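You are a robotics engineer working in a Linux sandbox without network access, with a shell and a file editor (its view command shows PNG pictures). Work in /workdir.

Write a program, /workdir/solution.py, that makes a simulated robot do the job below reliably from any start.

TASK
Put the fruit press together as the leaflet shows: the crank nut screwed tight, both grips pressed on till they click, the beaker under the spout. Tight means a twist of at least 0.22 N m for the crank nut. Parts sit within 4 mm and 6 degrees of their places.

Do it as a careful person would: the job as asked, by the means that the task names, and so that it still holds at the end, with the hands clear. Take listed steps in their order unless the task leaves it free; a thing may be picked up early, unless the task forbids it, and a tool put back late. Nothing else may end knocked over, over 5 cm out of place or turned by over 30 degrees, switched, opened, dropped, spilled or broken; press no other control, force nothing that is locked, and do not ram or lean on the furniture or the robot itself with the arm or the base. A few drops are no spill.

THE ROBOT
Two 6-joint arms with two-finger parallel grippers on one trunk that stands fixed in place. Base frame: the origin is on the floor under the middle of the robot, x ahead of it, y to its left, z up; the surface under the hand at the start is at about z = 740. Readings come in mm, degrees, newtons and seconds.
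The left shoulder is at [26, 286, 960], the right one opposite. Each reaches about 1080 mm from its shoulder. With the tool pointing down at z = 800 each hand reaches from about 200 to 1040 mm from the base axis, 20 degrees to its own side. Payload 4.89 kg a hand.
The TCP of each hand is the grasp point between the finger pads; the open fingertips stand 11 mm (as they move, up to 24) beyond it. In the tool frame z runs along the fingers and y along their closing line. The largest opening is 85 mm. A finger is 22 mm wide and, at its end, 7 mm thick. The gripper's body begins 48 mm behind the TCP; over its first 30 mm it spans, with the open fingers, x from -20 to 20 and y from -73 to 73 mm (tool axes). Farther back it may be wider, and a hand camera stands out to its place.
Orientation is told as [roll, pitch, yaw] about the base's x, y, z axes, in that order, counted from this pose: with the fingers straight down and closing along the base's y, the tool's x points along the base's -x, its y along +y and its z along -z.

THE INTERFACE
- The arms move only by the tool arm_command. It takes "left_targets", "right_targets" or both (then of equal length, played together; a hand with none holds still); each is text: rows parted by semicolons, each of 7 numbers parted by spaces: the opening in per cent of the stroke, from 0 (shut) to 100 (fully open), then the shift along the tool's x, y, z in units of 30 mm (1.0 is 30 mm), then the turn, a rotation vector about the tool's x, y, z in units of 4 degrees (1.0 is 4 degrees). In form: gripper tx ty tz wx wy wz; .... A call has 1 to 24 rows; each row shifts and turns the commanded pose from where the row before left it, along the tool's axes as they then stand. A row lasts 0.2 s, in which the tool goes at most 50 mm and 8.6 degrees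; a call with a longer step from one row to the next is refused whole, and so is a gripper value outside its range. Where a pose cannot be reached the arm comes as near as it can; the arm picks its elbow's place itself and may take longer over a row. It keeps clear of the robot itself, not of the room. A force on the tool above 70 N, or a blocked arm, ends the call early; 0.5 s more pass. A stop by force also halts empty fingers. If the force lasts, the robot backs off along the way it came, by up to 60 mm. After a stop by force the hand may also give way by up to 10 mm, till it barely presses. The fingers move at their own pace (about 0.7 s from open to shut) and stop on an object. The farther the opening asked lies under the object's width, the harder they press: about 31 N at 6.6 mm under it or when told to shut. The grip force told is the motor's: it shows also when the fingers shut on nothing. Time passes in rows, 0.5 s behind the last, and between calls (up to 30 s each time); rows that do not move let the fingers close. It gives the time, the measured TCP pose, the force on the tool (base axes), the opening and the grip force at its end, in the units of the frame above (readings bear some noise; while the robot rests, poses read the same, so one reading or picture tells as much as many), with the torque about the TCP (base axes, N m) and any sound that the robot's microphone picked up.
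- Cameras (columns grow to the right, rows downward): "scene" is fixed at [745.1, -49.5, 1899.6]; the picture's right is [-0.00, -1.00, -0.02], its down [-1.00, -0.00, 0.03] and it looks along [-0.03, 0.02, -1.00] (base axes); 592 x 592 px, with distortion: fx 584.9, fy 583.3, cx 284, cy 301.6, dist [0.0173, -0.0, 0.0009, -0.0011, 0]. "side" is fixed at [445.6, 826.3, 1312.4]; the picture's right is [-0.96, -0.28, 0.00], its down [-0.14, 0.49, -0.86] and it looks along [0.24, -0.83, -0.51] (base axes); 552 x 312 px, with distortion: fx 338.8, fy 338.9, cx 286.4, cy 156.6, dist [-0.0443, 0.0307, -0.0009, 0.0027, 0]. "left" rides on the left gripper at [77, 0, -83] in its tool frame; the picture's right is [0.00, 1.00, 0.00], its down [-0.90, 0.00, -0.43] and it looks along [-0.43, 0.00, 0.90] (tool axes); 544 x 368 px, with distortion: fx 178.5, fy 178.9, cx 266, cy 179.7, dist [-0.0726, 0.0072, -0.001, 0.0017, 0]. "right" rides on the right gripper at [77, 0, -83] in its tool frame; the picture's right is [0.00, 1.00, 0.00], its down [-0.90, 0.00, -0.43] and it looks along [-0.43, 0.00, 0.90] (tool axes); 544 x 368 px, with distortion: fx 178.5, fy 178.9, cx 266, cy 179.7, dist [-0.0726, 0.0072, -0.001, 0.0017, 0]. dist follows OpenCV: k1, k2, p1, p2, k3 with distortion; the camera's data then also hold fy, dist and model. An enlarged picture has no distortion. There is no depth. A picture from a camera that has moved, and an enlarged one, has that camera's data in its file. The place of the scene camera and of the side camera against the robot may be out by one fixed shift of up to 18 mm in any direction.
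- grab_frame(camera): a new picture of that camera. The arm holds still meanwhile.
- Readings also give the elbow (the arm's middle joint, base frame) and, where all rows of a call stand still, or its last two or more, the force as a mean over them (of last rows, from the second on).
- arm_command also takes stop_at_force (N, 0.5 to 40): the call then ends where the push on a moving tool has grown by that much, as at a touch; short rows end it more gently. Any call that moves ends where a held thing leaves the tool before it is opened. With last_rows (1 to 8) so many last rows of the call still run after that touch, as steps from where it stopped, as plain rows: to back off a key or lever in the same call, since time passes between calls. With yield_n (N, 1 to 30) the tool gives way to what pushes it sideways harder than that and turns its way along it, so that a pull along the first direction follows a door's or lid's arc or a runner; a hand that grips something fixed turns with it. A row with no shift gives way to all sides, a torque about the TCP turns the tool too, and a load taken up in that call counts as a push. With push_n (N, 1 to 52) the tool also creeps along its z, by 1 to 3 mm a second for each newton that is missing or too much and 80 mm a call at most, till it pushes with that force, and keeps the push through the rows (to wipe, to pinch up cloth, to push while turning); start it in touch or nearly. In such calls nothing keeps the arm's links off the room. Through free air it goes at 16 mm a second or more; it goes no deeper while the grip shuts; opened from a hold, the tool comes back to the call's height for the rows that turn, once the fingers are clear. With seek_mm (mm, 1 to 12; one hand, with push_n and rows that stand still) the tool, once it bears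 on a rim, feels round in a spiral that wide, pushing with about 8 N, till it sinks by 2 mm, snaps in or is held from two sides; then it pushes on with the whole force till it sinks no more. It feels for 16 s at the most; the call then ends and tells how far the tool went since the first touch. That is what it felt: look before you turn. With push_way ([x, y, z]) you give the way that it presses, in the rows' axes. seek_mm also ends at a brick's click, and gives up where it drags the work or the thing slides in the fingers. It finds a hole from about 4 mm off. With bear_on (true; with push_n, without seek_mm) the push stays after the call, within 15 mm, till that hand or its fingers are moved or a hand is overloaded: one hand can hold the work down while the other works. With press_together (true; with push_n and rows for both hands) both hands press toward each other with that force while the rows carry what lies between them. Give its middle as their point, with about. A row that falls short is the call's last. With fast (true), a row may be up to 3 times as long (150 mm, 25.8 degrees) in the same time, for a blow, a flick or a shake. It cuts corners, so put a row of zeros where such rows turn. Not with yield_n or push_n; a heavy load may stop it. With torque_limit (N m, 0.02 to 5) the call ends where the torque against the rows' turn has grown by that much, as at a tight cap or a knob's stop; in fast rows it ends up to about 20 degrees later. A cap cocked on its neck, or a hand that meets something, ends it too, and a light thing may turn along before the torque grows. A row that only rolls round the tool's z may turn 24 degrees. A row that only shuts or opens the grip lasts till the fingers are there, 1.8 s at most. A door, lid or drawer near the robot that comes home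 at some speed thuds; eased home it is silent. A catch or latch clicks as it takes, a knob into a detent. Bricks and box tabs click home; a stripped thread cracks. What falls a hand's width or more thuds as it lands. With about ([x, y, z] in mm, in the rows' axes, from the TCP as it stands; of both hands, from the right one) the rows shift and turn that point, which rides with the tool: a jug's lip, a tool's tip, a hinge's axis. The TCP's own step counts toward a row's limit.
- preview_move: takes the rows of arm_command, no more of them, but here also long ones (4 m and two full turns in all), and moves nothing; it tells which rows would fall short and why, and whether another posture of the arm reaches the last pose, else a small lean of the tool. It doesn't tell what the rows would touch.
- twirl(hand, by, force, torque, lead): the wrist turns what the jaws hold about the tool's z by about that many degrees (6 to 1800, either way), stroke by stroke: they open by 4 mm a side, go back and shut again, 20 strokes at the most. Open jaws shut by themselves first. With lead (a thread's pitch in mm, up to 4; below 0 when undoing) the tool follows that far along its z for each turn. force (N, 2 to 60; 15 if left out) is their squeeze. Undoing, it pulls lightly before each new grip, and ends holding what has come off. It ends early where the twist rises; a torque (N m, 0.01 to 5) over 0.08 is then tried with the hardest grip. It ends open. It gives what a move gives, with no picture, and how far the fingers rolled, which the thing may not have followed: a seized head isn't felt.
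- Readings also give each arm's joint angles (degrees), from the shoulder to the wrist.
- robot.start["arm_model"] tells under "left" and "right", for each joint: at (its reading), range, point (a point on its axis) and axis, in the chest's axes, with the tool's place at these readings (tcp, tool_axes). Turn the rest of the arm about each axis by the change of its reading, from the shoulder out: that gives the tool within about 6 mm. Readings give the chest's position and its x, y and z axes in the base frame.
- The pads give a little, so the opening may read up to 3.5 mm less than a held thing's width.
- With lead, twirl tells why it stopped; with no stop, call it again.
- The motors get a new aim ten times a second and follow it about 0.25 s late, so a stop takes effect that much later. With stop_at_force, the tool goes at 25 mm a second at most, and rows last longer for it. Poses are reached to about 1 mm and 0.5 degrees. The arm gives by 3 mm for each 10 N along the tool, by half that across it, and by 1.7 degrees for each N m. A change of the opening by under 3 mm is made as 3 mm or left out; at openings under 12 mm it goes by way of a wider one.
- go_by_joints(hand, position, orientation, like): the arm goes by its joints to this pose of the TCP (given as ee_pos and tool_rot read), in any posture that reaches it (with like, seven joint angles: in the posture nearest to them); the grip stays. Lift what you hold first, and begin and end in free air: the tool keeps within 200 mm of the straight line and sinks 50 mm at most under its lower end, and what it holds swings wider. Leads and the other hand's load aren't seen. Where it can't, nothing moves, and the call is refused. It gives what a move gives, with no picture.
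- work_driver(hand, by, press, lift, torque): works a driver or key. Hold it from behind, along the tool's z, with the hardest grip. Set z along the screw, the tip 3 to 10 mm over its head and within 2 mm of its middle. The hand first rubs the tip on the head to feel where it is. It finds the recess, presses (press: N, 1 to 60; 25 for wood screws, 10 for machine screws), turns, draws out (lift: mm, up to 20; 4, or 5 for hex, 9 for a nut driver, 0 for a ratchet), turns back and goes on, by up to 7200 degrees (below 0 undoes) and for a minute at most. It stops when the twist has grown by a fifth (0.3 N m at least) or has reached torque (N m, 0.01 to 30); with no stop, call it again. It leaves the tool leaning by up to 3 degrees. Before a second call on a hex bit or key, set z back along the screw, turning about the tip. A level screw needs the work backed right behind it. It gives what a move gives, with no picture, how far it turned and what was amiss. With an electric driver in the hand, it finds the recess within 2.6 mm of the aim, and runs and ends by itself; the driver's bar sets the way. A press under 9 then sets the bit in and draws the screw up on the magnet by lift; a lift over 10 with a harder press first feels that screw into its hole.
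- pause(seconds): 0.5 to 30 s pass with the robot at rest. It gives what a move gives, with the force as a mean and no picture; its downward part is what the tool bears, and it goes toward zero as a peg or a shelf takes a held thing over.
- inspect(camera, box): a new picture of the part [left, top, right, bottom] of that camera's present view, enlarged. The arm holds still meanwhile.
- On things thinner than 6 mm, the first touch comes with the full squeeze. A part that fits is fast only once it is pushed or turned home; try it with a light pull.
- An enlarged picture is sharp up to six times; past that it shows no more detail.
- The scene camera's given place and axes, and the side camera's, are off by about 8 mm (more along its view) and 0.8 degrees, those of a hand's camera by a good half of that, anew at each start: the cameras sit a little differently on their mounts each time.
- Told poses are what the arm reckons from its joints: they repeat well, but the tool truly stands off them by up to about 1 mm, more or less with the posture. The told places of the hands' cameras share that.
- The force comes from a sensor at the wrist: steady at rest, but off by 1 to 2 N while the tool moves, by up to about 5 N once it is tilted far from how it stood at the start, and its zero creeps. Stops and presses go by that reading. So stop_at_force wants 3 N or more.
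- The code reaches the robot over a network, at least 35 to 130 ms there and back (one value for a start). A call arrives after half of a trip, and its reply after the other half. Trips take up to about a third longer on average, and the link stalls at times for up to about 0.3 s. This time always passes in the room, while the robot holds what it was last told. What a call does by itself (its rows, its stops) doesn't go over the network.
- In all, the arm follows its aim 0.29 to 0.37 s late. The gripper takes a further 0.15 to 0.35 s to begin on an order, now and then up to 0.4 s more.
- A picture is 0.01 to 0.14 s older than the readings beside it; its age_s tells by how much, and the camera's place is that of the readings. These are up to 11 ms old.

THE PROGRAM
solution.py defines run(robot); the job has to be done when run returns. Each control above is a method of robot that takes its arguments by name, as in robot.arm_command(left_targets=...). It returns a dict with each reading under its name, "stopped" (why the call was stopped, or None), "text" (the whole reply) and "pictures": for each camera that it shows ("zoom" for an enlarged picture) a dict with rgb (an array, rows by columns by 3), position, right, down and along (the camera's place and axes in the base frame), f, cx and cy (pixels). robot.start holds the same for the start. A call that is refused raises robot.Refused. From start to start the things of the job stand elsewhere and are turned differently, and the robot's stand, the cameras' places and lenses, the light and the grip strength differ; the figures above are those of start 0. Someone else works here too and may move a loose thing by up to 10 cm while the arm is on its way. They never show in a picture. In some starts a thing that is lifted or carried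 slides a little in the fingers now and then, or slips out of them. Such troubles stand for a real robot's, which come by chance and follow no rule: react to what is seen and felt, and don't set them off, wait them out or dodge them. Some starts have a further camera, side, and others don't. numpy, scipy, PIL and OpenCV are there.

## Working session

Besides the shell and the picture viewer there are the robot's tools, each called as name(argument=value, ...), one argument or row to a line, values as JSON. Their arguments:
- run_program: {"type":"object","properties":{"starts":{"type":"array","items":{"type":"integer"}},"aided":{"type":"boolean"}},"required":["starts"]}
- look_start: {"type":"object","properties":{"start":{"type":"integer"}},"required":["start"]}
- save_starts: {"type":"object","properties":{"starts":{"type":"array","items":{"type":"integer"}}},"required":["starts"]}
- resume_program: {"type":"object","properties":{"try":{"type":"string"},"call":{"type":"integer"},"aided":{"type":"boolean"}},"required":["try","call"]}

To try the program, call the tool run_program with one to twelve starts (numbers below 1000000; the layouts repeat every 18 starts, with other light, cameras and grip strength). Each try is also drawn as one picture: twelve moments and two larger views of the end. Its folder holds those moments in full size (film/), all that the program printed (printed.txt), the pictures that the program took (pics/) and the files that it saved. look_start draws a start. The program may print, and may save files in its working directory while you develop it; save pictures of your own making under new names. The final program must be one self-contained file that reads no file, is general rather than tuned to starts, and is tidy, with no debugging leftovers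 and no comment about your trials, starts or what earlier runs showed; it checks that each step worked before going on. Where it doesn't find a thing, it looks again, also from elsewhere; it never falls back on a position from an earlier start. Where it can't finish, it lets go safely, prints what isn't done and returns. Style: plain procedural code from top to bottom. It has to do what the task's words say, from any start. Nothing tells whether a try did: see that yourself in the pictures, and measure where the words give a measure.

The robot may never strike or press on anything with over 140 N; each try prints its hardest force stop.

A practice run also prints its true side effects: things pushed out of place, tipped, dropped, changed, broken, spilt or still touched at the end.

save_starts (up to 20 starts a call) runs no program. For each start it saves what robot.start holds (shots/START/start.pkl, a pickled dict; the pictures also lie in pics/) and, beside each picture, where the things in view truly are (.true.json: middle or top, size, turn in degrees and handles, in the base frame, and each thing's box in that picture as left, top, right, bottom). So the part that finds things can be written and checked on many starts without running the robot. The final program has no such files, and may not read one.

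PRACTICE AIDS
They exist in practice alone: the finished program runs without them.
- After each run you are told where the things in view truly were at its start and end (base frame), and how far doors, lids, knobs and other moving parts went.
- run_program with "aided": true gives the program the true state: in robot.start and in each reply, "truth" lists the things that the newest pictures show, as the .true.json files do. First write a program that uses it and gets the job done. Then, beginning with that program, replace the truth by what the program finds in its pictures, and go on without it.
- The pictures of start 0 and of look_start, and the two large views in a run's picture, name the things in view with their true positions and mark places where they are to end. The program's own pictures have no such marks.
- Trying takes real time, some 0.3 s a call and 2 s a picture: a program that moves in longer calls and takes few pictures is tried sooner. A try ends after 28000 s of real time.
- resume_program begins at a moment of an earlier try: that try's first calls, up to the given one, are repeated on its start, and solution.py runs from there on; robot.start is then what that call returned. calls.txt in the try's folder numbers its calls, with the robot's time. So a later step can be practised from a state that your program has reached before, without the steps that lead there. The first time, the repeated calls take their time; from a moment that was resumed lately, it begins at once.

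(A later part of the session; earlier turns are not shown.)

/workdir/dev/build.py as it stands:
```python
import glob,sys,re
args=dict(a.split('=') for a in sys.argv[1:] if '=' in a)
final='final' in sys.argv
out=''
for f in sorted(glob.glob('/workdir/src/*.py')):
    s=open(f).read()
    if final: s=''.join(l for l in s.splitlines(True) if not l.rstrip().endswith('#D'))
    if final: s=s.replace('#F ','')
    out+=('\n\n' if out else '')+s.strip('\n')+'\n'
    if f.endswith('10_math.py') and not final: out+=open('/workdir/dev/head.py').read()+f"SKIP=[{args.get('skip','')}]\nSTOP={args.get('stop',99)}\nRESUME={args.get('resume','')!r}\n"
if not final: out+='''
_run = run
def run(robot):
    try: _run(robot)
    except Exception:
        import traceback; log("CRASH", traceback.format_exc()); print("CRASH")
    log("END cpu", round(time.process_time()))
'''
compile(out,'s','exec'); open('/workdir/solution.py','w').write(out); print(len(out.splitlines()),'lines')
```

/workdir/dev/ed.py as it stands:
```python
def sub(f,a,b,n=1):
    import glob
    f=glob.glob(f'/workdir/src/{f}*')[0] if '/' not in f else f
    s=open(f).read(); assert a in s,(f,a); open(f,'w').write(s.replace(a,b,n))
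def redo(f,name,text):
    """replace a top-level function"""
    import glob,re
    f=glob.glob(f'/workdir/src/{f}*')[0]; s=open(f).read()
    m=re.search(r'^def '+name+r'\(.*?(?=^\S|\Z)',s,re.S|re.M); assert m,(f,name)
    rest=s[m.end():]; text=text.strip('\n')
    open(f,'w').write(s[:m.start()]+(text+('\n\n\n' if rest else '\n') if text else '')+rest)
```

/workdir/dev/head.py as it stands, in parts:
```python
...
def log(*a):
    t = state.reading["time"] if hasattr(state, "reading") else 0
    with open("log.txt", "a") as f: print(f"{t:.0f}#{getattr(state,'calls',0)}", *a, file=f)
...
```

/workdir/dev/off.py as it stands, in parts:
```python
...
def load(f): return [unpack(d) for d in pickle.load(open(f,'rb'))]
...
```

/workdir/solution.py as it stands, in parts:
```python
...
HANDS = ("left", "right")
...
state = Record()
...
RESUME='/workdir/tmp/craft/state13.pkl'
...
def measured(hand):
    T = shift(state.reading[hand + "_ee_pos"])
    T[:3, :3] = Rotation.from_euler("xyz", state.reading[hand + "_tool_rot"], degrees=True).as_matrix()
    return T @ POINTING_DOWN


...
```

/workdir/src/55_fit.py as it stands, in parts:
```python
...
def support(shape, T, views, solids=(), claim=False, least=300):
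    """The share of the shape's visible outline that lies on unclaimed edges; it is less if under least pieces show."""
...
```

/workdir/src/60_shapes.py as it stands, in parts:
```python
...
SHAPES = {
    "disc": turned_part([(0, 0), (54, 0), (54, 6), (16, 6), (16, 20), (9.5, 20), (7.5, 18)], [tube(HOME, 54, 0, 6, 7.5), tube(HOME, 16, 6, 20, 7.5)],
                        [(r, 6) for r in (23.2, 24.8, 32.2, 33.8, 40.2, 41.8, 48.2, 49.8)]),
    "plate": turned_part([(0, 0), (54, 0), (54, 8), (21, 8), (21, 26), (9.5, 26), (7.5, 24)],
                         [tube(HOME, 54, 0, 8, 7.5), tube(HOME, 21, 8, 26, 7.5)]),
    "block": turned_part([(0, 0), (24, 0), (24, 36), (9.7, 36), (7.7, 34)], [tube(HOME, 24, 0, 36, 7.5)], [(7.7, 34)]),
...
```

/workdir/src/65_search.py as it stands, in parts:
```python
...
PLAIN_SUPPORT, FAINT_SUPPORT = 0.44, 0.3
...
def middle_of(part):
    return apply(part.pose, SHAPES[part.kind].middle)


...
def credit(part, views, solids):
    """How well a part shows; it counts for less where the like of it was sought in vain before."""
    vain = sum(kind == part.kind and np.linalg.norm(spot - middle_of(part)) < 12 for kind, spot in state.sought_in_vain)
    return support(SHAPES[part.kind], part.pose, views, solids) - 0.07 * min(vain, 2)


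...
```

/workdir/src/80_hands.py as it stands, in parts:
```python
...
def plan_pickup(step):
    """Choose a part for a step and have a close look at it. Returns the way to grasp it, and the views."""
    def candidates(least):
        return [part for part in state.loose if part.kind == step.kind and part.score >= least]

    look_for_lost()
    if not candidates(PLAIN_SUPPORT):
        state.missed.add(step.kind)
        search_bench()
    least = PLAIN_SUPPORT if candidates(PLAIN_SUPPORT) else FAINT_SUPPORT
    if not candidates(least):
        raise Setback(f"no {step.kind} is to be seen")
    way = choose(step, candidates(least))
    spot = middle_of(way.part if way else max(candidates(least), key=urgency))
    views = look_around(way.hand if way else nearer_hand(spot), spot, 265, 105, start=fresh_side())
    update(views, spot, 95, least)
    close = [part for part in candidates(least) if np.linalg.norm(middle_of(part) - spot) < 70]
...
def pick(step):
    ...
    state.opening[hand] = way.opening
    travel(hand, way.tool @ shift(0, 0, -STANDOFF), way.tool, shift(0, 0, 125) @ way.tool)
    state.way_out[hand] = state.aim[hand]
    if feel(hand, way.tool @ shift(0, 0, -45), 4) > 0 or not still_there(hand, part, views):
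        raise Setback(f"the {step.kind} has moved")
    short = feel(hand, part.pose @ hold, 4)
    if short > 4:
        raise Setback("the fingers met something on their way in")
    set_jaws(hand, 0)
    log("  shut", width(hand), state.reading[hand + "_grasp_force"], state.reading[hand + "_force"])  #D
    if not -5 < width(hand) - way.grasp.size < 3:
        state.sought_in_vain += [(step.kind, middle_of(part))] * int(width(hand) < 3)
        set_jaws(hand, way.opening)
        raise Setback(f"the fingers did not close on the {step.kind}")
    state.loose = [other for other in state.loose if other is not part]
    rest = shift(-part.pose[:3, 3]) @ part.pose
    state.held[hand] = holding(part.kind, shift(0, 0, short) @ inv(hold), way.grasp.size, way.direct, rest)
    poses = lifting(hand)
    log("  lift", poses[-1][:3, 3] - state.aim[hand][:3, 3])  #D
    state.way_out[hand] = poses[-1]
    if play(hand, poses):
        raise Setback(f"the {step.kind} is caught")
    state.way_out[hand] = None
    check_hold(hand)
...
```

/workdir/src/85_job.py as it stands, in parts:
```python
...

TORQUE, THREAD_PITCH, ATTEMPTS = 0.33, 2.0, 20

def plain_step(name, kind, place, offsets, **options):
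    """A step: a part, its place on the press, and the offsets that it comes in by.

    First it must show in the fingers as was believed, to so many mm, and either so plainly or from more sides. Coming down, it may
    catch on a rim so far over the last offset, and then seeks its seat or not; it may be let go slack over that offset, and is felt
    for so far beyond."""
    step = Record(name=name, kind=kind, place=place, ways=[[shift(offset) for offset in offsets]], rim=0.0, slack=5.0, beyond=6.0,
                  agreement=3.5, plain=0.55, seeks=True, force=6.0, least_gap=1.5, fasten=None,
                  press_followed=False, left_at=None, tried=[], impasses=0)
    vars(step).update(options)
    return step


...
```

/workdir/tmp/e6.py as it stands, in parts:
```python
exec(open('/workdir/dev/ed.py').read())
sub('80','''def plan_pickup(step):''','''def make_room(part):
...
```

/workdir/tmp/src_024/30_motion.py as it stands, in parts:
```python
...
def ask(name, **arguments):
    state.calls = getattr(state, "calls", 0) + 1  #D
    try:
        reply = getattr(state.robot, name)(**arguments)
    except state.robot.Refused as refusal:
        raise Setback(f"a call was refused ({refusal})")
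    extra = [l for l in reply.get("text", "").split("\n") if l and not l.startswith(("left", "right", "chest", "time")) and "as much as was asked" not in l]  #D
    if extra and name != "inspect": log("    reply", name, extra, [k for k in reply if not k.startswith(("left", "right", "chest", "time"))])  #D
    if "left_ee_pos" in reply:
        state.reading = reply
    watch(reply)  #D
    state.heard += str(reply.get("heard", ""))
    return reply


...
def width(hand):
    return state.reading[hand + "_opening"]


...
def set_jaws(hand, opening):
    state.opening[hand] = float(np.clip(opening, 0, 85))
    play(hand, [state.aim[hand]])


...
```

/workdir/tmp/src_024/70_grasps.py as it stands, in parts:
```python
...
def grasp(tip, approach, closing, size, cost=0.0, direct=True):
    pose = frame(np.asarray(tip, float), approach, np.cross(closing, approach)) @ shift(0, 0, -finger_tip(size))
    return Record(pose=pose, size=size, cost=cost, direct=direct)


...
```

resume_program(
  try="023_start115",
  call=752,
  aided=true,
)

```text
start 115: the program ran to its end; ended at 1367 s after 0 calls; force stops 0; side effects: none; picture: runs/026_start115/film.png
truly, at the start (base frame, mm): drain disc middle [854.0, -141.0, 762.0], turned 96.0 degrees; pressing plate middle [897.0, -298.0, 765.0], turned 157.0 degrees; packing block middle [725.0, -110.0, 770.0], turned -90.0 degrees; packing block middle [716.0, -208.0, 770.0], turned 178.0 degrees; thrust washer middle [703.0, -274.0, 757.0], turned -62.0 degrees; oak stave middle [632.0, 446.0, 807.0], turned -104.0 degrees; oak stave middle [721.0, 360.0, 757.0], turned -169.0 degrees; oak stave middle [853.0, 298.0, 757.0], turned -113.0 degrees; oak stave middle [608.0, 61.0, 757.0], turned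 32.0 degrees; oak stave middle [659.0, 273.0, 807.0], turned -115.0 degrees; oak stave middle [576.0, 363.0, 757.0], turned -178.0 degrees; oak stave middle [761.0, 252.0, 757.0], turned -177.0 degrees; oak stave middle [720.0, 251.0, 807.0], turned 63.0 degrees; oak stave middle [638.0, 335.0, 807.0], turned 78.0 degrees; oak stave middle [687.0, -55.0, 757.0], turned 131.0 degrees; iron hoop middle [825.0, 410.0, 761.0], turned -90.0 degrees
truly, at the end (base frame, mm): drain disc middle [801.0, 80.0, 828.0], turned 104.0 degrees; pressing plate middle [799.0, 80.0, 851.0], turned -137.0 degrees; packing block middle [800.0, 80.0, 918.0], turned -35.0 degrees; packing block middle [800.0, 80.0, 882.0], turned -120.0 degrees; thrust washer middle [703.0, -274.0, 757.0], turned -62.0 degrees; oak stave middle [853.0, 118.0, 873.0], turned 126.0 degrees; oak stave middle [747.0, 42.0, 873.0], turned -54.0 degrees; oak stave middle [820.0, 142.0, 873.0], turned 162.0 degrees; oak stave middle [780.0, 141.0, 873.0], turned -162.0 degrees; oak stave middle [820.0, 19.0, 873.0], turned -162.0 degrees; oak stave middle [747.0, 118.0, 873.0], turned 54.0 degrees; oak stave middle [876.0, 156.0, 761.0], turned 49.0 degrees; oak stave middle [852.0, 41.0, 873.0], turned 54.0 degrees; oak stave middle [865.0, 79.0, 873.0], turned -90.0 degrees; oak stave middle [779.0, 19.0, 873.0], turned -18.0 degrees; iron hoop middle [825.0, 410.0, 761.0], turned -90.0 degrees
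CRASH
```

```bash
cd /workdir; cat runs/026_start115/log.txt | cut -c1-200; ls runs/026_start115 runs/026_start115/pics | head -20; grep -n "def wake" -A14 src/85_job.py
```

```text
1366#0 CRASH Traceback (most recent call last):
  File "solution.py", line 2254, in run
    try: _run(robot)
         ~~~~^^^^^^^
  File "solution.py", line 2232, in run
    wake(robot)
    ~~~~^^^^^^^
  File "solution.py", line 2225, in wake
    state.mount = {hand: inv(measured(hand)) @ told_pose(robot.start["pictures"][hand]) for hand in HANDS}
                                                         ~~~~~~~~~~~~~~~~~~~~~~~^^^^^^
KeyError: 'left'

1366#0 END cpu 1
runs/026_start115:
calls.txt
film
film.png
log.txt
printed.txt
solution.py
222:def wake(robot):
223-    state.robot, state.reading, state.heard = robot, robot.start, ""
224-    state.aim = {hand: measured(hand) for hand in HANDS}
225-    state.opening = {hand: 85.0 for hand in HANDS}
226-    state.held, state.way_out, state.anchor = dict.fromkeys(HANDS), dict.fromkeys(HANDS), dict.fromkeys(HANDS, HOME)
227-    state.lenses = robot.start["pictures"]
228-    state.trim = {camera: np.eye(4) for camera in robot.start["pictures"]}
229-    state.mount = {hand: inv(measured(hand)) @ told_pose(robot.start["pictures"][hand]) for hand in HANDS}
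230-    state.loose, state.fitted, state.lost_at, state.missed, state.sought_in_vain = [], [], {}, set(), []
231-    state.furniture = [box(shift(700, 0, TABLE_TOP), [500, 700, 270])]
232-    state.random = np.random.default_rng(0)
233-
234-
235-def run(robot):
236-    wake(robot)ls: cannot access 'runs/026_start115/pics': No such file or directory
```

```bash
cd /workdir; export OMP_NUM_THREADS=1; python - <<'E'
exec(open('/workdir/dev/ed.py').read())
sub('85','''    state.aim = {hand: measured(hand) for hand in HANDS}
''','''    if RESUME: robot.start["pictures"] = pickle.load(open(sorted(glob.glob(RESUME))[0], "rb"))["lenses"]  #D
    state.aim = {hand: measured(hand) for hand in HANDS}
''')
E
python dev/build.py stop=15 'resume=/workdir/tmp/craft/state13.pkl'
python - <<'E'
# dry check of wake + resumed with a fake robot
import pickle,os,types
os.chdir('/tmp'); g={}; exec(open('/workdir/solution.py').read(),g)
s=pickle.load(open('/workdir/shots/0/start.pkl','rb')); s['pictures']={}; s['time']=1366.5
r=types.SimpleNamespace(start=s); g['wake'](r); left=g['leaflet_steps'](); print(g['resumed'](r,left),left[0].name)
E
```

```text
2258 lines
True stave 10
```

resume_program(
  try="023_start115",
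  call=752,
  aided=true,
)

```text
start 115: the program ran to its end; ended at 1754 s after 187 calls; force stops 1, the hardest at 70 N; side effects: none; picture: runs/027_start115/film.png
truly, at the start (base frame, mm): drain disc middle [854.0, -141.0, 762.0], turned 96.0 degrees; pressing plate middle [897.0, -298.0, 765.0], turned 157.0 degrees; packing block middle [725.0, -110.0, 770.0], turned -90.0 degrees; packing block middle [716.0, -208.0, 770.0], turned 178.0 degrees; thrust washer middle [703.0, -274.0, 757.0], turned -62.0 degrees; oak stave middle [632.0, 446.0, 807.0], turned -104.0 degrees; oak stave middle [721.0, 360.0, 757.0], turned -169.0 degrees; oak stave middle [853.0, 298.0, 757.0], turned -113.0 degrees; oak stave middle [608.0, 61.0, 757.0], turned 32.0 degrees; oak stave middle [659.0, 273.0, 807.0], turned -115.0 degrees; oak stave middle [576.0, 363.0, 757.0], turned -178.0 degrees; oak stave middle [761.0, 252.0, 757.0], turned -177.0 degrees; oak stave middle [720.0, 251.0, 807.0], turned 63.0 degrees; oak stave middle [638.0, 335.0, 807.0], turned 78.0 degrees; oak stave middle [687.0, -55.0, 757.0], turned 131.0 degrees; iron hoop middle [825.0, 410.0, 761.0], turned -90.0 degrees
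truly, at the end (base frame, mm): drain disc middle [801.0, 80.0, 828.0], turned 104.0 degrees; pressing plate middle [799.0, 80.0, 851.0], turned -137.0 degrees; packing block middle [800.0, 80.0, 918.0], turned -35.0 degrees; packing block middle [800.0, 80.0, 882.0], turned -120.0 degrees; thrust washer middle [703.0, -274.0, 757.0], turned -62.0 degrees; oak stave middle [852.0, 117.0, 873.0], turned 126.0 degrees; oak stave middle [748.0, 42.0, 873.0], turned -54.0 degrees; oak stave middle [820.0, 142.0, 873.0], turned 162.0 degrees; oak stave middle [780.0, 141.0, 873.0], turned -162.0 degrees; oak stave middle [820.0, 19.0, 873.0], turned -162.0 degrees; oak stave middle [747.0, 118.0, 873.0], turned 54.0 degrees; oak stave middle [735.0, 80.0, 873.0], turned 90.0 degrees; oak stave middle [852.0, 41.0, 873.0], turned 54.0 degrees; oak stave middle [865.0, 79.0, 873.0], turned -90.0 degrees; oak stave middle [779.0, 19.0, 873.0], turned -18.0 degrees; iron hoop middle [799.0, 79.0, 922.0], turned -148.0 degrees
Not done: washer, crank nut, first grip, second grip, beaker. Stopped because the stave is gone from its place.
```

```bash
cd /workdir; grep -v "anchor" runs/027_start115/log.txt | cut -c1-230
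```

```text
1366#0 resumed /workdir/tmp/craft/state13.pkl
1366#0 STEP 13 cpu 1
1369#1    TRUTH disc:1.4/z828/t0 plate:0.8/z851/t0 st6:65.7/z873/t0 st1:64.7/z873/t0 st7:65.6/z873/t0 st8:64.5/z873/t0 st3:63.9/z873/t0 st9:65.2/z873/t0 st4:65.0/z873/t0 st5:65.3/z873/t0 st2:64.0/z873/t0
1374#6 update [875.  156.3 759.9] 95 3 2 st67 be52
1374#6 SETBACK the stave cannot be grasped
1394#12 update [875.3 156.3 760. ] 95 3 2 be50 st49
1394#12 SETBACK the stave cannot be grasped
1415#18 update [875.4 156.2 760.8] 95 3 2 st64 be56
1415#18 make room stave 10.954622171127756 beaker
1426#24 update [862.5 232.  774. ] 95 3 2 st67 be54
1426#24 pick beaker left [862.5 232.1 773.9] size 45 59 cost -11.9 tilt 20 True
1433#27   last look 0.66 0.4 103
1438#29   shut 44.9 26.5 [-0.2, -2.0, 0.5]
1438#29   lift [  0.   0. 125.]
1442#30 put down left beaker [789.6 259.9 751.8]
1449#32   feel left 21.5 [0.2, -1.6, 0.9] [ -7.6   0.6 -20.1  -0.1  -0.1   0.1]
1452#34 SETBACK the stave cannot be grasped
1464#40 update [875.3 156.3 761.4] 95 3 1 st58
1464#40 pick stave left [874.8 156.5 760.8] size 31 40 cost 38.8 tilt 42 False
1474#43   last look 0.62 0.5 49
1478#45   shut 0.0 21.9 [-0.6, -2.4, 0.5]
1479#46 SETBACK the fingers did not close on the stave
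1495#53 update [874.9 156.6 760.7] 95 3 1 st56
1495#53 pick stave left [876.  156.4 760.7] size 31 36 cost 56.0 tilt 43 False
1505#56   last look 0.56 0.4 52
1509#58   shut 0.0 22.5 [-0.7, -2.6, -0.1]
1511#59 SETBACK the fingers did not close on the stave
1527#66 update [876.1 156.4 760.9] 95 3 1 
1527#66 SETBACK the stave is gone from its place
1539#74 update [876.1 156.4 772.4] 160 4 1 be49 st56
1550#80 update [877.9 154.6 761.2] 95 3 1 
1550#80 SETBACK the stave is gone from its place
1562#88 update [877.9 154.6 772.4] 160 4 1 be51 st50
1577#94 update [878.3 154.2 760.8] 95 3 1 st45
1577#94 pick stave left [878.3 154.1 760.4] size 31 45 cost 27.9 tilt 41 False
1588#97   last look 0.57 0.7 55
1590#99     reply arm_command ['stops so far: 1, the hardest at 70 N', 'stopped in row 1 (left hand): the force on the tool passed its limit at 70 N (the readings are from after the stop); the commanded pose is now the measured on
1592#99   shut 0.0 21.5 [0.3, -2.5, 0.0]
1592#100     reply arm_command ['stops so far: 1, the hardest at 70 N'] ['stopped', 'text', 'stops so far', 'truth', 'pictures']
1593#100 SETBACK the fingers did not close on the stave
1593#101     reply arm_command ['stops so far: 1, the hardest at 70 N'] ['stopped', 'text', 'stops so far', 'truth', 'pictures']
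1596#102     reply arm_command ['stops so far: 1, the hardest at 70 N'] ['stopped', 'text', 'stops so far', 'truth', 'pictures']
1602#104     reply arm_command ['stops so far: 1, the hardest at 70 N'] ['stopped', 'text', 'stops so far', 'truth', 'pictures']
1605#106     reply arm_command ['stops so far: 1, the hardest at 70 N'] ['stopped', 'text', 'stops so far', 'truth', 'pictures']
1607#107 update [878.3 154.3 760.7] 95 3 1 
1607#107 SETBACK the stave is gone from its place
1607#108     reply arm_command ['stops so far: 1, the hardest at 70 N'] ['stopped', 'text', 'stops so far', 'truth', 'pictures']
1610#110     reply arm_command ['stops so far: 1, the hardest at 70 N'] ['stopped', 'text', 'stops so far', 'truth', 'pictures']
1613#112     reply arm_command ['stops so far: 1, the hardest at 70 N'] ['stopped', 'text', 'stops so far', 'truth', 'pictures']
1617#114     reply arm_command ['stops so far: 1, the hardest at 70 N'] ['stopped', 'text', 'stops so far', 'truth', 'pictures']
1619#115 update [878.3 154.3 772.4] 160 4 1 be50 st44
1619#116     reply arm_command ['stops so far: 1, the hardest at 70 N'] ['stopped', 'text', 'stops so far', 'truth', 'pictures']
1627#118     reply arm_command ['stops so far: 1, the hardest at 70 N'] ['stopped', 'text', 'stops so far', 'truth', 'pictures']
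1629#120     reply arm_command ['stops so far: 1, the hardest at 70 N'] ['stopped', 'text', 'stops so far', 'truth', 'pictures']
1632#121 update [881.9 150.9 761.5] 95 3 1 st48
1632#121 pick stave left [882.2 150.6 760.1] size 31 36 cost 24.8 tilt 42 False
1632#122     reply arm_command ['stops so far: 1, the hardest at 70 N'] ['stopped', 'text', 'stops so far', 'truth', 'pictures']
1638#123     reply arm_command ['stops so far: 1, the hardest at 70 N'] ['stopped', 'text', 'stops so far', 'truth', 'pictures']
1641#124   last look 0.55 0.3 66
1641#125     reply arm_command ['stops so far: 1, the hardest at 70 N'] ['stopped', 'text', 'stops so far', 'truth', 'pictures']
1643#126     reply arm_command ['stops so far: 1, the hardest at 70 N'] ['stopped', 'text', 'stops so far', 'truth', 'pictures']
1645#126   shut 30.8 26.4 [-0.6, -2.4, 0.2]
1645#126   lift [  9.1   7.8 125. ]
1645#127     reply arm_command ['stops so far: 1, the hardest at 70 N'] ['stopped', 'text', 'stops so far', 'truth', 'pictures']
1648#128     reply arm_command ['stops so far: 1, the hardest at 70 N'] ['stopped', 'text', 'stops so far', 'truth', 'pictures']
1654#129     reply arm_command ['stops so far: 1, the hardest at 70 N'] ['stopped', 'text', 'stops so far', 'truth', 'pictures']
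1659#130     reply arm_command ['stops so far: 1, the hardest at 70 N'] ['stopped', 'text', 'stops so far', 'truth', 'pictures']
1661#132   held left stave [71. 71. 52. 58. 59.] [ 2.1  1.6  1.4  0.5  0.  -0.5] 2.7 1.6
1661#133     reply arm_command ['stops so far: 1, the hardest at 70 N'] ['stopped', 'text', 'stops so far', 'truth', 'pictures']
1663#134     reply arm_command ['stops so far: 1, the hardest at 70 N'] ['stopped', 'text', 'stops so far', 'truth', 'pictures']
1665#135     reply arm_command ['stops so far: 1, the hardest at 70 N'] ['stopped', 'text', 'stops so far', 'truth', 'pictures']
1666#135   taken 10.0 [-0.1, 0.2, -3.1] [0.36, -0.06, -0.22]
1666#136     reply arm_command ['stops so far: 1, the hardest at 70 N'] ['stopped', 'text', 'stops so far', 'truth', 'pictures']
1668#137     reply arm_command ['stops so far: 1, the hardest at 70 N'] ['stopped', 'text', 'stops so far', 'truth', 'pictures']
1669#138     reply arm_command ['stops so far: 1, the hardest at 70 N'] ['stopped', 'text', 'stops so far', 'truth', 'pictures']
1676#139     reply arm_command ['stops so far: 1, the hardest at 70 N'] ['stopped', 'text', 'stops so far', 'truth', 'pictures']
1677#140     reply arm_command ['stops so far: 1, the hardest at 70 N'] ['stopped', 'text', 'stops so far', 'truth', 'pictures']
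1682#144   held right stave [74. 74. 65. 47. 58.] [-0.4 -0.9 -0.3 -0.4 -0.3 -0. ] 0.9 0.9
1682#145     reply arm_command ['stops so far: 1, the hardest at 70 N'] ['stopped', 'text', 'stops so far', 'truth', 'pictures']
1683#146     reply arm_command ['stops so far: 1, the hardest at 70 N'] ['stopped', 'text', 'stops so far', 'truth', 'pictures']
1688#147     reply arm_command ['stops so far: 1, the hardest at 70 N'] ['stopped', 'text', 'stops so far', 'stopped in row 10 (right hand)', 'truth', 'pictures']
1690#147    TRUTH st0:64.7/z873/t1
1690#147   feel right 12.0 [0.3, 0.3, 0.4] [  0.3  -0.6 -12.    0.1  -0.2  -0.2]
1690#147   set True 0.0 [0.3, 0.3, 0.4]
1690#148     reply arm_command ['stops so far: 1, the hardest at 70 N'] ['stopped', 'text', 'stops so far', 'truth', 'pictures']
1692#149     reply arm_command ['stops so far: 1, the hardest at 70 N'] ['stopped', 'text', 'stops so far', 'truth', 'pictures']
1693#153   sight stave [78. 78.] [-0.9 -0.7  0.5 -0.8  0.6  0.6]
1693#153 STEP 14 cpu 85
1693#154     reply arm_command ['stops so far: 1, the hardest at 70 N'] ['stopped', 'text', 'stops so far', 'truth', 'pictures']
1698#156     reply arm_command ['stops so far: 1, the hardest at 70 N'] ['stopped', 'text', 'stops so far', 'truth', 'pictures']
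1700#158     reply arm_command ['stops so far: 1, the hardest at 70 N'] ['stopped', 'text', 'stops so far', 'truth', 'pictures']
1704#159 update [824.5 410.1 761.2] 95 3 1 ho72
1704#159 pick hoop left [824.8 409.8 760.9] size 14 28 cost 2.0 tilt 0 True
1704#160     reply arm_command ['stops so far: 1, the hardest at 70 N'] ['stopped', 'text', 'stops so far', 'truth', 'pictures']
1706#161     reply arm_command ['stops so far: 1, the hardest at 70 N'] ['stopped', 'text', 'stops so far', 'truth', 'pictures']
1709#162   last look 0.71 0.4 129
1709#163     reply arm_command ['stops so far: 1, the hardest at 70 N'] ['stopped', 'text', 'stops so far', 'truth', 'pictures']
1712#164     reply arm_command ['stops so far: 1, the hardest at 70 N'] ['stopped', 'text', 'stops so far', 'truth', 'pictures']
1713#164   shut 13.9 27.0 [0.7, 0.0, 0.1]
1713#164   lift [  0.   0. 125.]
1713#165     reply arm_command ['stops so far: 1, the hardest at 70 N'] ['stopped', 'text', 'stops so far', 'truth', 'pictures']
1717#166     reply arm_command ['stops so far: 1, the hardest at 70 N'] ['stopped', 'text', 'stops so far', 'truth', 'pictures']
1722#167     reply arm_command ['stops so far: 1, the hardest at 70 N'] ['stopped', 'text', 'stops so far', 'truth', 'pictures']
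1724#168     reply arm_command ['stops so far: 1, the hardest at 70 N'] ['stopped', 'text', 'stops so far', 'truth', 'pictures']
1728#169     reply arm_command ['stops so far: 1, the hardest at 70 N'] ['stopped', 'text', 'stops so far', 'truth', 'pictures']
1733#170     reply arm_command ['stops so far: 1, the hardest at 70 N'] ['stopped', 'text', 'stops so far', 'truth', 'pictures']
1734#174   held left hoop [64. 64. 45. 55. 27.] [ 0.4  0.1 -0.   0.3 -0.2  0. ] 0.6 0.1
1734#175     reply arm_command ['stops so far: 1, the hardest at 70 N'] ['stopped', 'text', 'stops so far', 'truth', 'pictures']
1736#176     reply arm_command ['stops so far: 1, the hardest at 70 N'] ['stopped', 'text', 'stops so far', 'truth', 'pictures']
1737#176    TRUTH hoop:0.9/z942/t0
1737#177     reply arm_command ['stops so far: 1, the hardest at 70 N'] ['stopped', 'text', 'stops so far', 'stopped in row 6 (left hand)', 'truth', 'pictures']
1739#177    TRUTH hoop:0.5/z929/t0
1739#177   feel left 5.4 [0.2, 0.4, -0.2] [ 0.1  0.8 -5.3  0.1 -0.1 -0. ]
1739#177   set True -0.7 [0.2, 0.4, -0.2]
1739#178     reply arm_command ['stops so far: 1, the hardest at 70 N'] ['stopped', 'text', 'stops so far', 'truth', 'pictures']
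1740#178    TRUTH hoop:0.9/z931/t0
1740#179     reply arm_command ['stops so far: 1, the hardest at 70 N'] ['stopped', 'text', 'stops so far', 'truth', 'pictures']
1741#179    TRUTH hoop:0.9/z922/t0
1741#180     reply arm_command ['stops so far: 1, the hardest at 70 N'] ['stopped', 'text', 'stops so far', 'truth', 'pictures']
1742#184   sight hoop [67. 66.] [-0.1 -1.1 -0.8 -0.5 -0.1  0.8]
1742#185     reply arm_command ['stops so far: 1, the hardest at 70 N'] ['stopped', 'text', 'stops so far', 'truth', 'pictures']
1748#186     reply arm_command ['stops so far: 1, the hardest at 70 N'] ['stopped', 'text', 'stops so far', 'truth', 'pictures']
1753#187     reply arm_command ['stops so far: 1, the hardest at 70 N'] ['stopped', 'text', 'stops so far', 'truth', 'pictures']
1754#187 END cpu 89
```

```bash
cd /workdir; export OMP_NUM_THREADS=1; sed -n 50,82p src/20_arm.py; python - <<'E'
exec(open('/workdir/dev/ed.py').read())
sub('65','''    """How well a part shows; it counts for less where the like of it was sought in vain before."""
    vain = sum(kind == part.kind and np.linalg.norm(spot - middle_of(part)) < 12 for kind, spot in state.sought_in_vain)
    return support(SHAPES[part.kind], part.pose, views, solids) - 0.07 * min(vain, 2)
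''','''    """How well a part shows; a weak likeness counts for less where such a part was sought in vain before."""
    score = support(SHAPES[part.kind], part.pose, views, solids)
    vain = sum(kind == part.kind and np.linalg.norm(spot - middle_of(part)) < 12 for kind, spot in state.sought_in_vain)
    return score - 0.07 * min(vain, 2) * (score < 0.52)
''')
sub('80','''    set_jaws(hand, 0)
    log("  shut"''','''    set_jaws(hand, way.grasp.size - 9 if way.grasp.size > 21 else 0)  # fingers that shut on nothing would reach on into the ground
    log("  shut"''')
sub('80','''        state.sought_in_vain += [(step.kind, middle_of(part))] * int(width(hand) < 3)
''','''        state.sought_in_vain.append((step.kind, middle_of(part)))
''')
sub('80','''    state.loose = [other for other in state.loose if other is not part]
''','''    state.opening[hand], state.loose = 0.0, [other for other in state.loose if other is not part]
''')
sub('80','''    if not candidates(PLAIN_SUPPORT):
        state.missed.add(step.kind)
''','''    if not candidates(PLAIN_SUPPORT) and step.searches < 5:
        step.searches += 1
        state.missed.add(step.kind)
''')
sub('85','tried=[], impasses=0)','tried=[], impasses=0, searches=0)')
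sub('85','0.33, 2.0, 20','0.33, 2.0, 25')
sub('30','''not l.startswith(("left", "right", "chest", "time")) and "as much''','''not l.startswith(("left", "right", "chest", "time", "stops so far")) and "as much''')
E
sed -n '/^def pick(/,/^def put_down/p' src/80_hands.py
```

```text
def finger_tip(opening):
    """How far the fingertips stand beyond the TCP."""
    return 24.2 - 13.2 * (max(opening - 6, 0) / 79) ** 2.2


def balls_along(a, b, radius, count):
    return np.c_[np.linspace(a, b, count), np.full(count, float(radius))]


def finger_balls(opening):
    """Both finger ends as small balls (x, y, z, radius) in the tool frame."""
    tip, gap = finger_tip(opening), opening / 2
    rows = [balls_along([-8, gap + 3.6, tip - back], [8, gap + 3.6, tip - back], 3.6, 5) for back in (3.2, 8)]
    rows += [balls_along([-10.5, gap + out, tip - 0.5], [10.5, gap + out, tip - 0.5], 0.5, 4) for out in (0.5, 6.5)]
    rows += [balls_along([-5, gap + 6.3, tip - back], [5, gap + 6.3, tip - back], 6.3, 3) for back in range(12, 37, 6)]
    one = np.vstack(rows)
    return np.vstack([one, one * [1, -1, 1, 1]])


def hand_balls(opening):
    """The gripper behind its finger ends, with the camera and the box across from it, as balls in the tool frame."""
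    tip, gap = finger_tip(opening), opening / 2
    rows = [balls_along([x, gap + 9, tip - 43], [1.3 * x, 14, -66], 8, 5) for x in (-9, 9)]
    rows += [balls_along([x, gap + 23, tip - 50], [x, 60, -62 - 0.3 * opening], 10, 5) for x in (-5, 5)]
    rows += [balls_along([0, 10, -68], [0, 50, -80], 20, 3), balls_along([-40, 9, -96], [-40, 9, -112], 18, 2)]
    one = np.vstack(rows)
    camera = np.vstack([balls_along([46, 0, -119], [63, 0, -112], 13, 2), [86, 0, -101, 26]])
    return np.vstack([one, one * [1, -1, 1, 1], balls_along([0, 0, -108], [0, 0, -282], 43, 7), camera])


def placed_balls(T, balls):
def pick(step):
    """Pick up a part for a step. Returns the hand that holds it."""
    way, views = plan_pickup(step)
    hand, part = way.hand, way.part
    log("pick", step.kind, hand, middle_of(part), "size", way.grasp.size, way.opening, "cost", round(way.cost, 1), "tilt", round(slope(-way.tool[:3, 2])), way.direct)  #D
    part.setbacks += 1
    step.tried.append(way.tool)
    hold = inv(part.pose) @ way.tool
    state.opening[hand] = way.opening
    travel(hand, way.tool @ shift(0, 0, -STANDOFF), way.tool, shift(0, 0, 125) @ way.tool)
    state.way_out[hand] = state.aim[hand]
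    if feel(hand, way.tool @ shift(0, 0, -45), 4) > 0 or not still_there(hand, part, views):
        raise Setback(f"the {step.kind} has moved")
    short = feel(hand, part.pose @ hold, 4)
    if short > 4:
        raise Setback("the fingers met something on their way in")
    set_jaws(hand, way.grasp.size - 9 if way.grasp.size > 21 else 0)  # fingers that shut on nothing would reach on into the ground
    log("  shut", width(hand), state.reading[hand + "_grasp_force"], state.reading[hand + "_force"])  #D
    if not -5 < width(hand) - way.grasp.size < 3:
        state.sought_in_vain.append((step.kind, middle_of(part)))
        set_jaws(hand, way.opening)
        raise Setback(f"the fingers did not close on the {step.kind}")
    state.opening[hand], state.loose = 0.0, [other for other in state.loose if other is not part]
    rest = shift(-part.pose[:3, 3]) @ part.pose
    state.held[hand] = holding(part.kind, shift(0, 0, short) @ inv(hold), way.grasp.size, way.direct, rest)
    poses = lifting(hand)
    log("  lift", poses[-1][:3, 3] - state.aim[hand][:3, 3])  #D
    state.way_out[hand] = poses[-1]
    if play(hand, poses):
        raise Setback(f"the {step.kind} is caught")
    state.way_out[hand] = None
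    check_hold(hand)
    return hand


def put_down(hand):
```

```bash
cd /workdir; export OMP_NUM_THREADS=1; python - <<'E'
exec(open('/workdir/dev/ed.py').read())
sub('80','# fingers that shut on nothing would reach on into the ground','# if they miss, tilted fingers must not shut on into the ground')
E
python dev/build.py final && python dev/lint.py; python dev/build.py; cp -r src tmp/src_028; df -h /workdir | tail -1
```

```text
2170 lines
unused top: ['run']
distance shadows {'r', 'side'}
joints_for shadows {'r'}
downward shadows {'lean'}
look_around shadows {'lean'}
lathe shadows {'r', 'side'}
shape_of shadows {'side'}
visible shadows {'side'}
turned_part shadows {'r'}
press_shape shadows {'r', 'side'}
board_shape shadows {'side'}
crank_shape shadows {'side'}
rate shadows {'side'}
find_press shadows {'yaw'}
find_bench shadows {'yaw'}
resting_poses shadows {'yaw'}
stave_guesses shadows {'side'}
end_grasp shadows {'lean'}
stave_grasps shadows {'lean'}
meeting shadows {'yaw'}
urgency shadows {'lean'}
calibration_views shadows {'side', 'lean'}
bench_views shadows {'side'}
sight_part shadows {'lean', 'yaw'}
shove shadows {'lean'}
press_home shadows {'lean'}
leaflet_steps shadows {'side'}
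attrs never read: []
longest line 150 0
['    image = np.log(image + 30)', '        print(f"Not done: {\', \'.join(step.name for step in left)}. Stopped because {state.trouble}.")']
2260 lines
/dev/vda        252G  6.3G   75G   8% /
```

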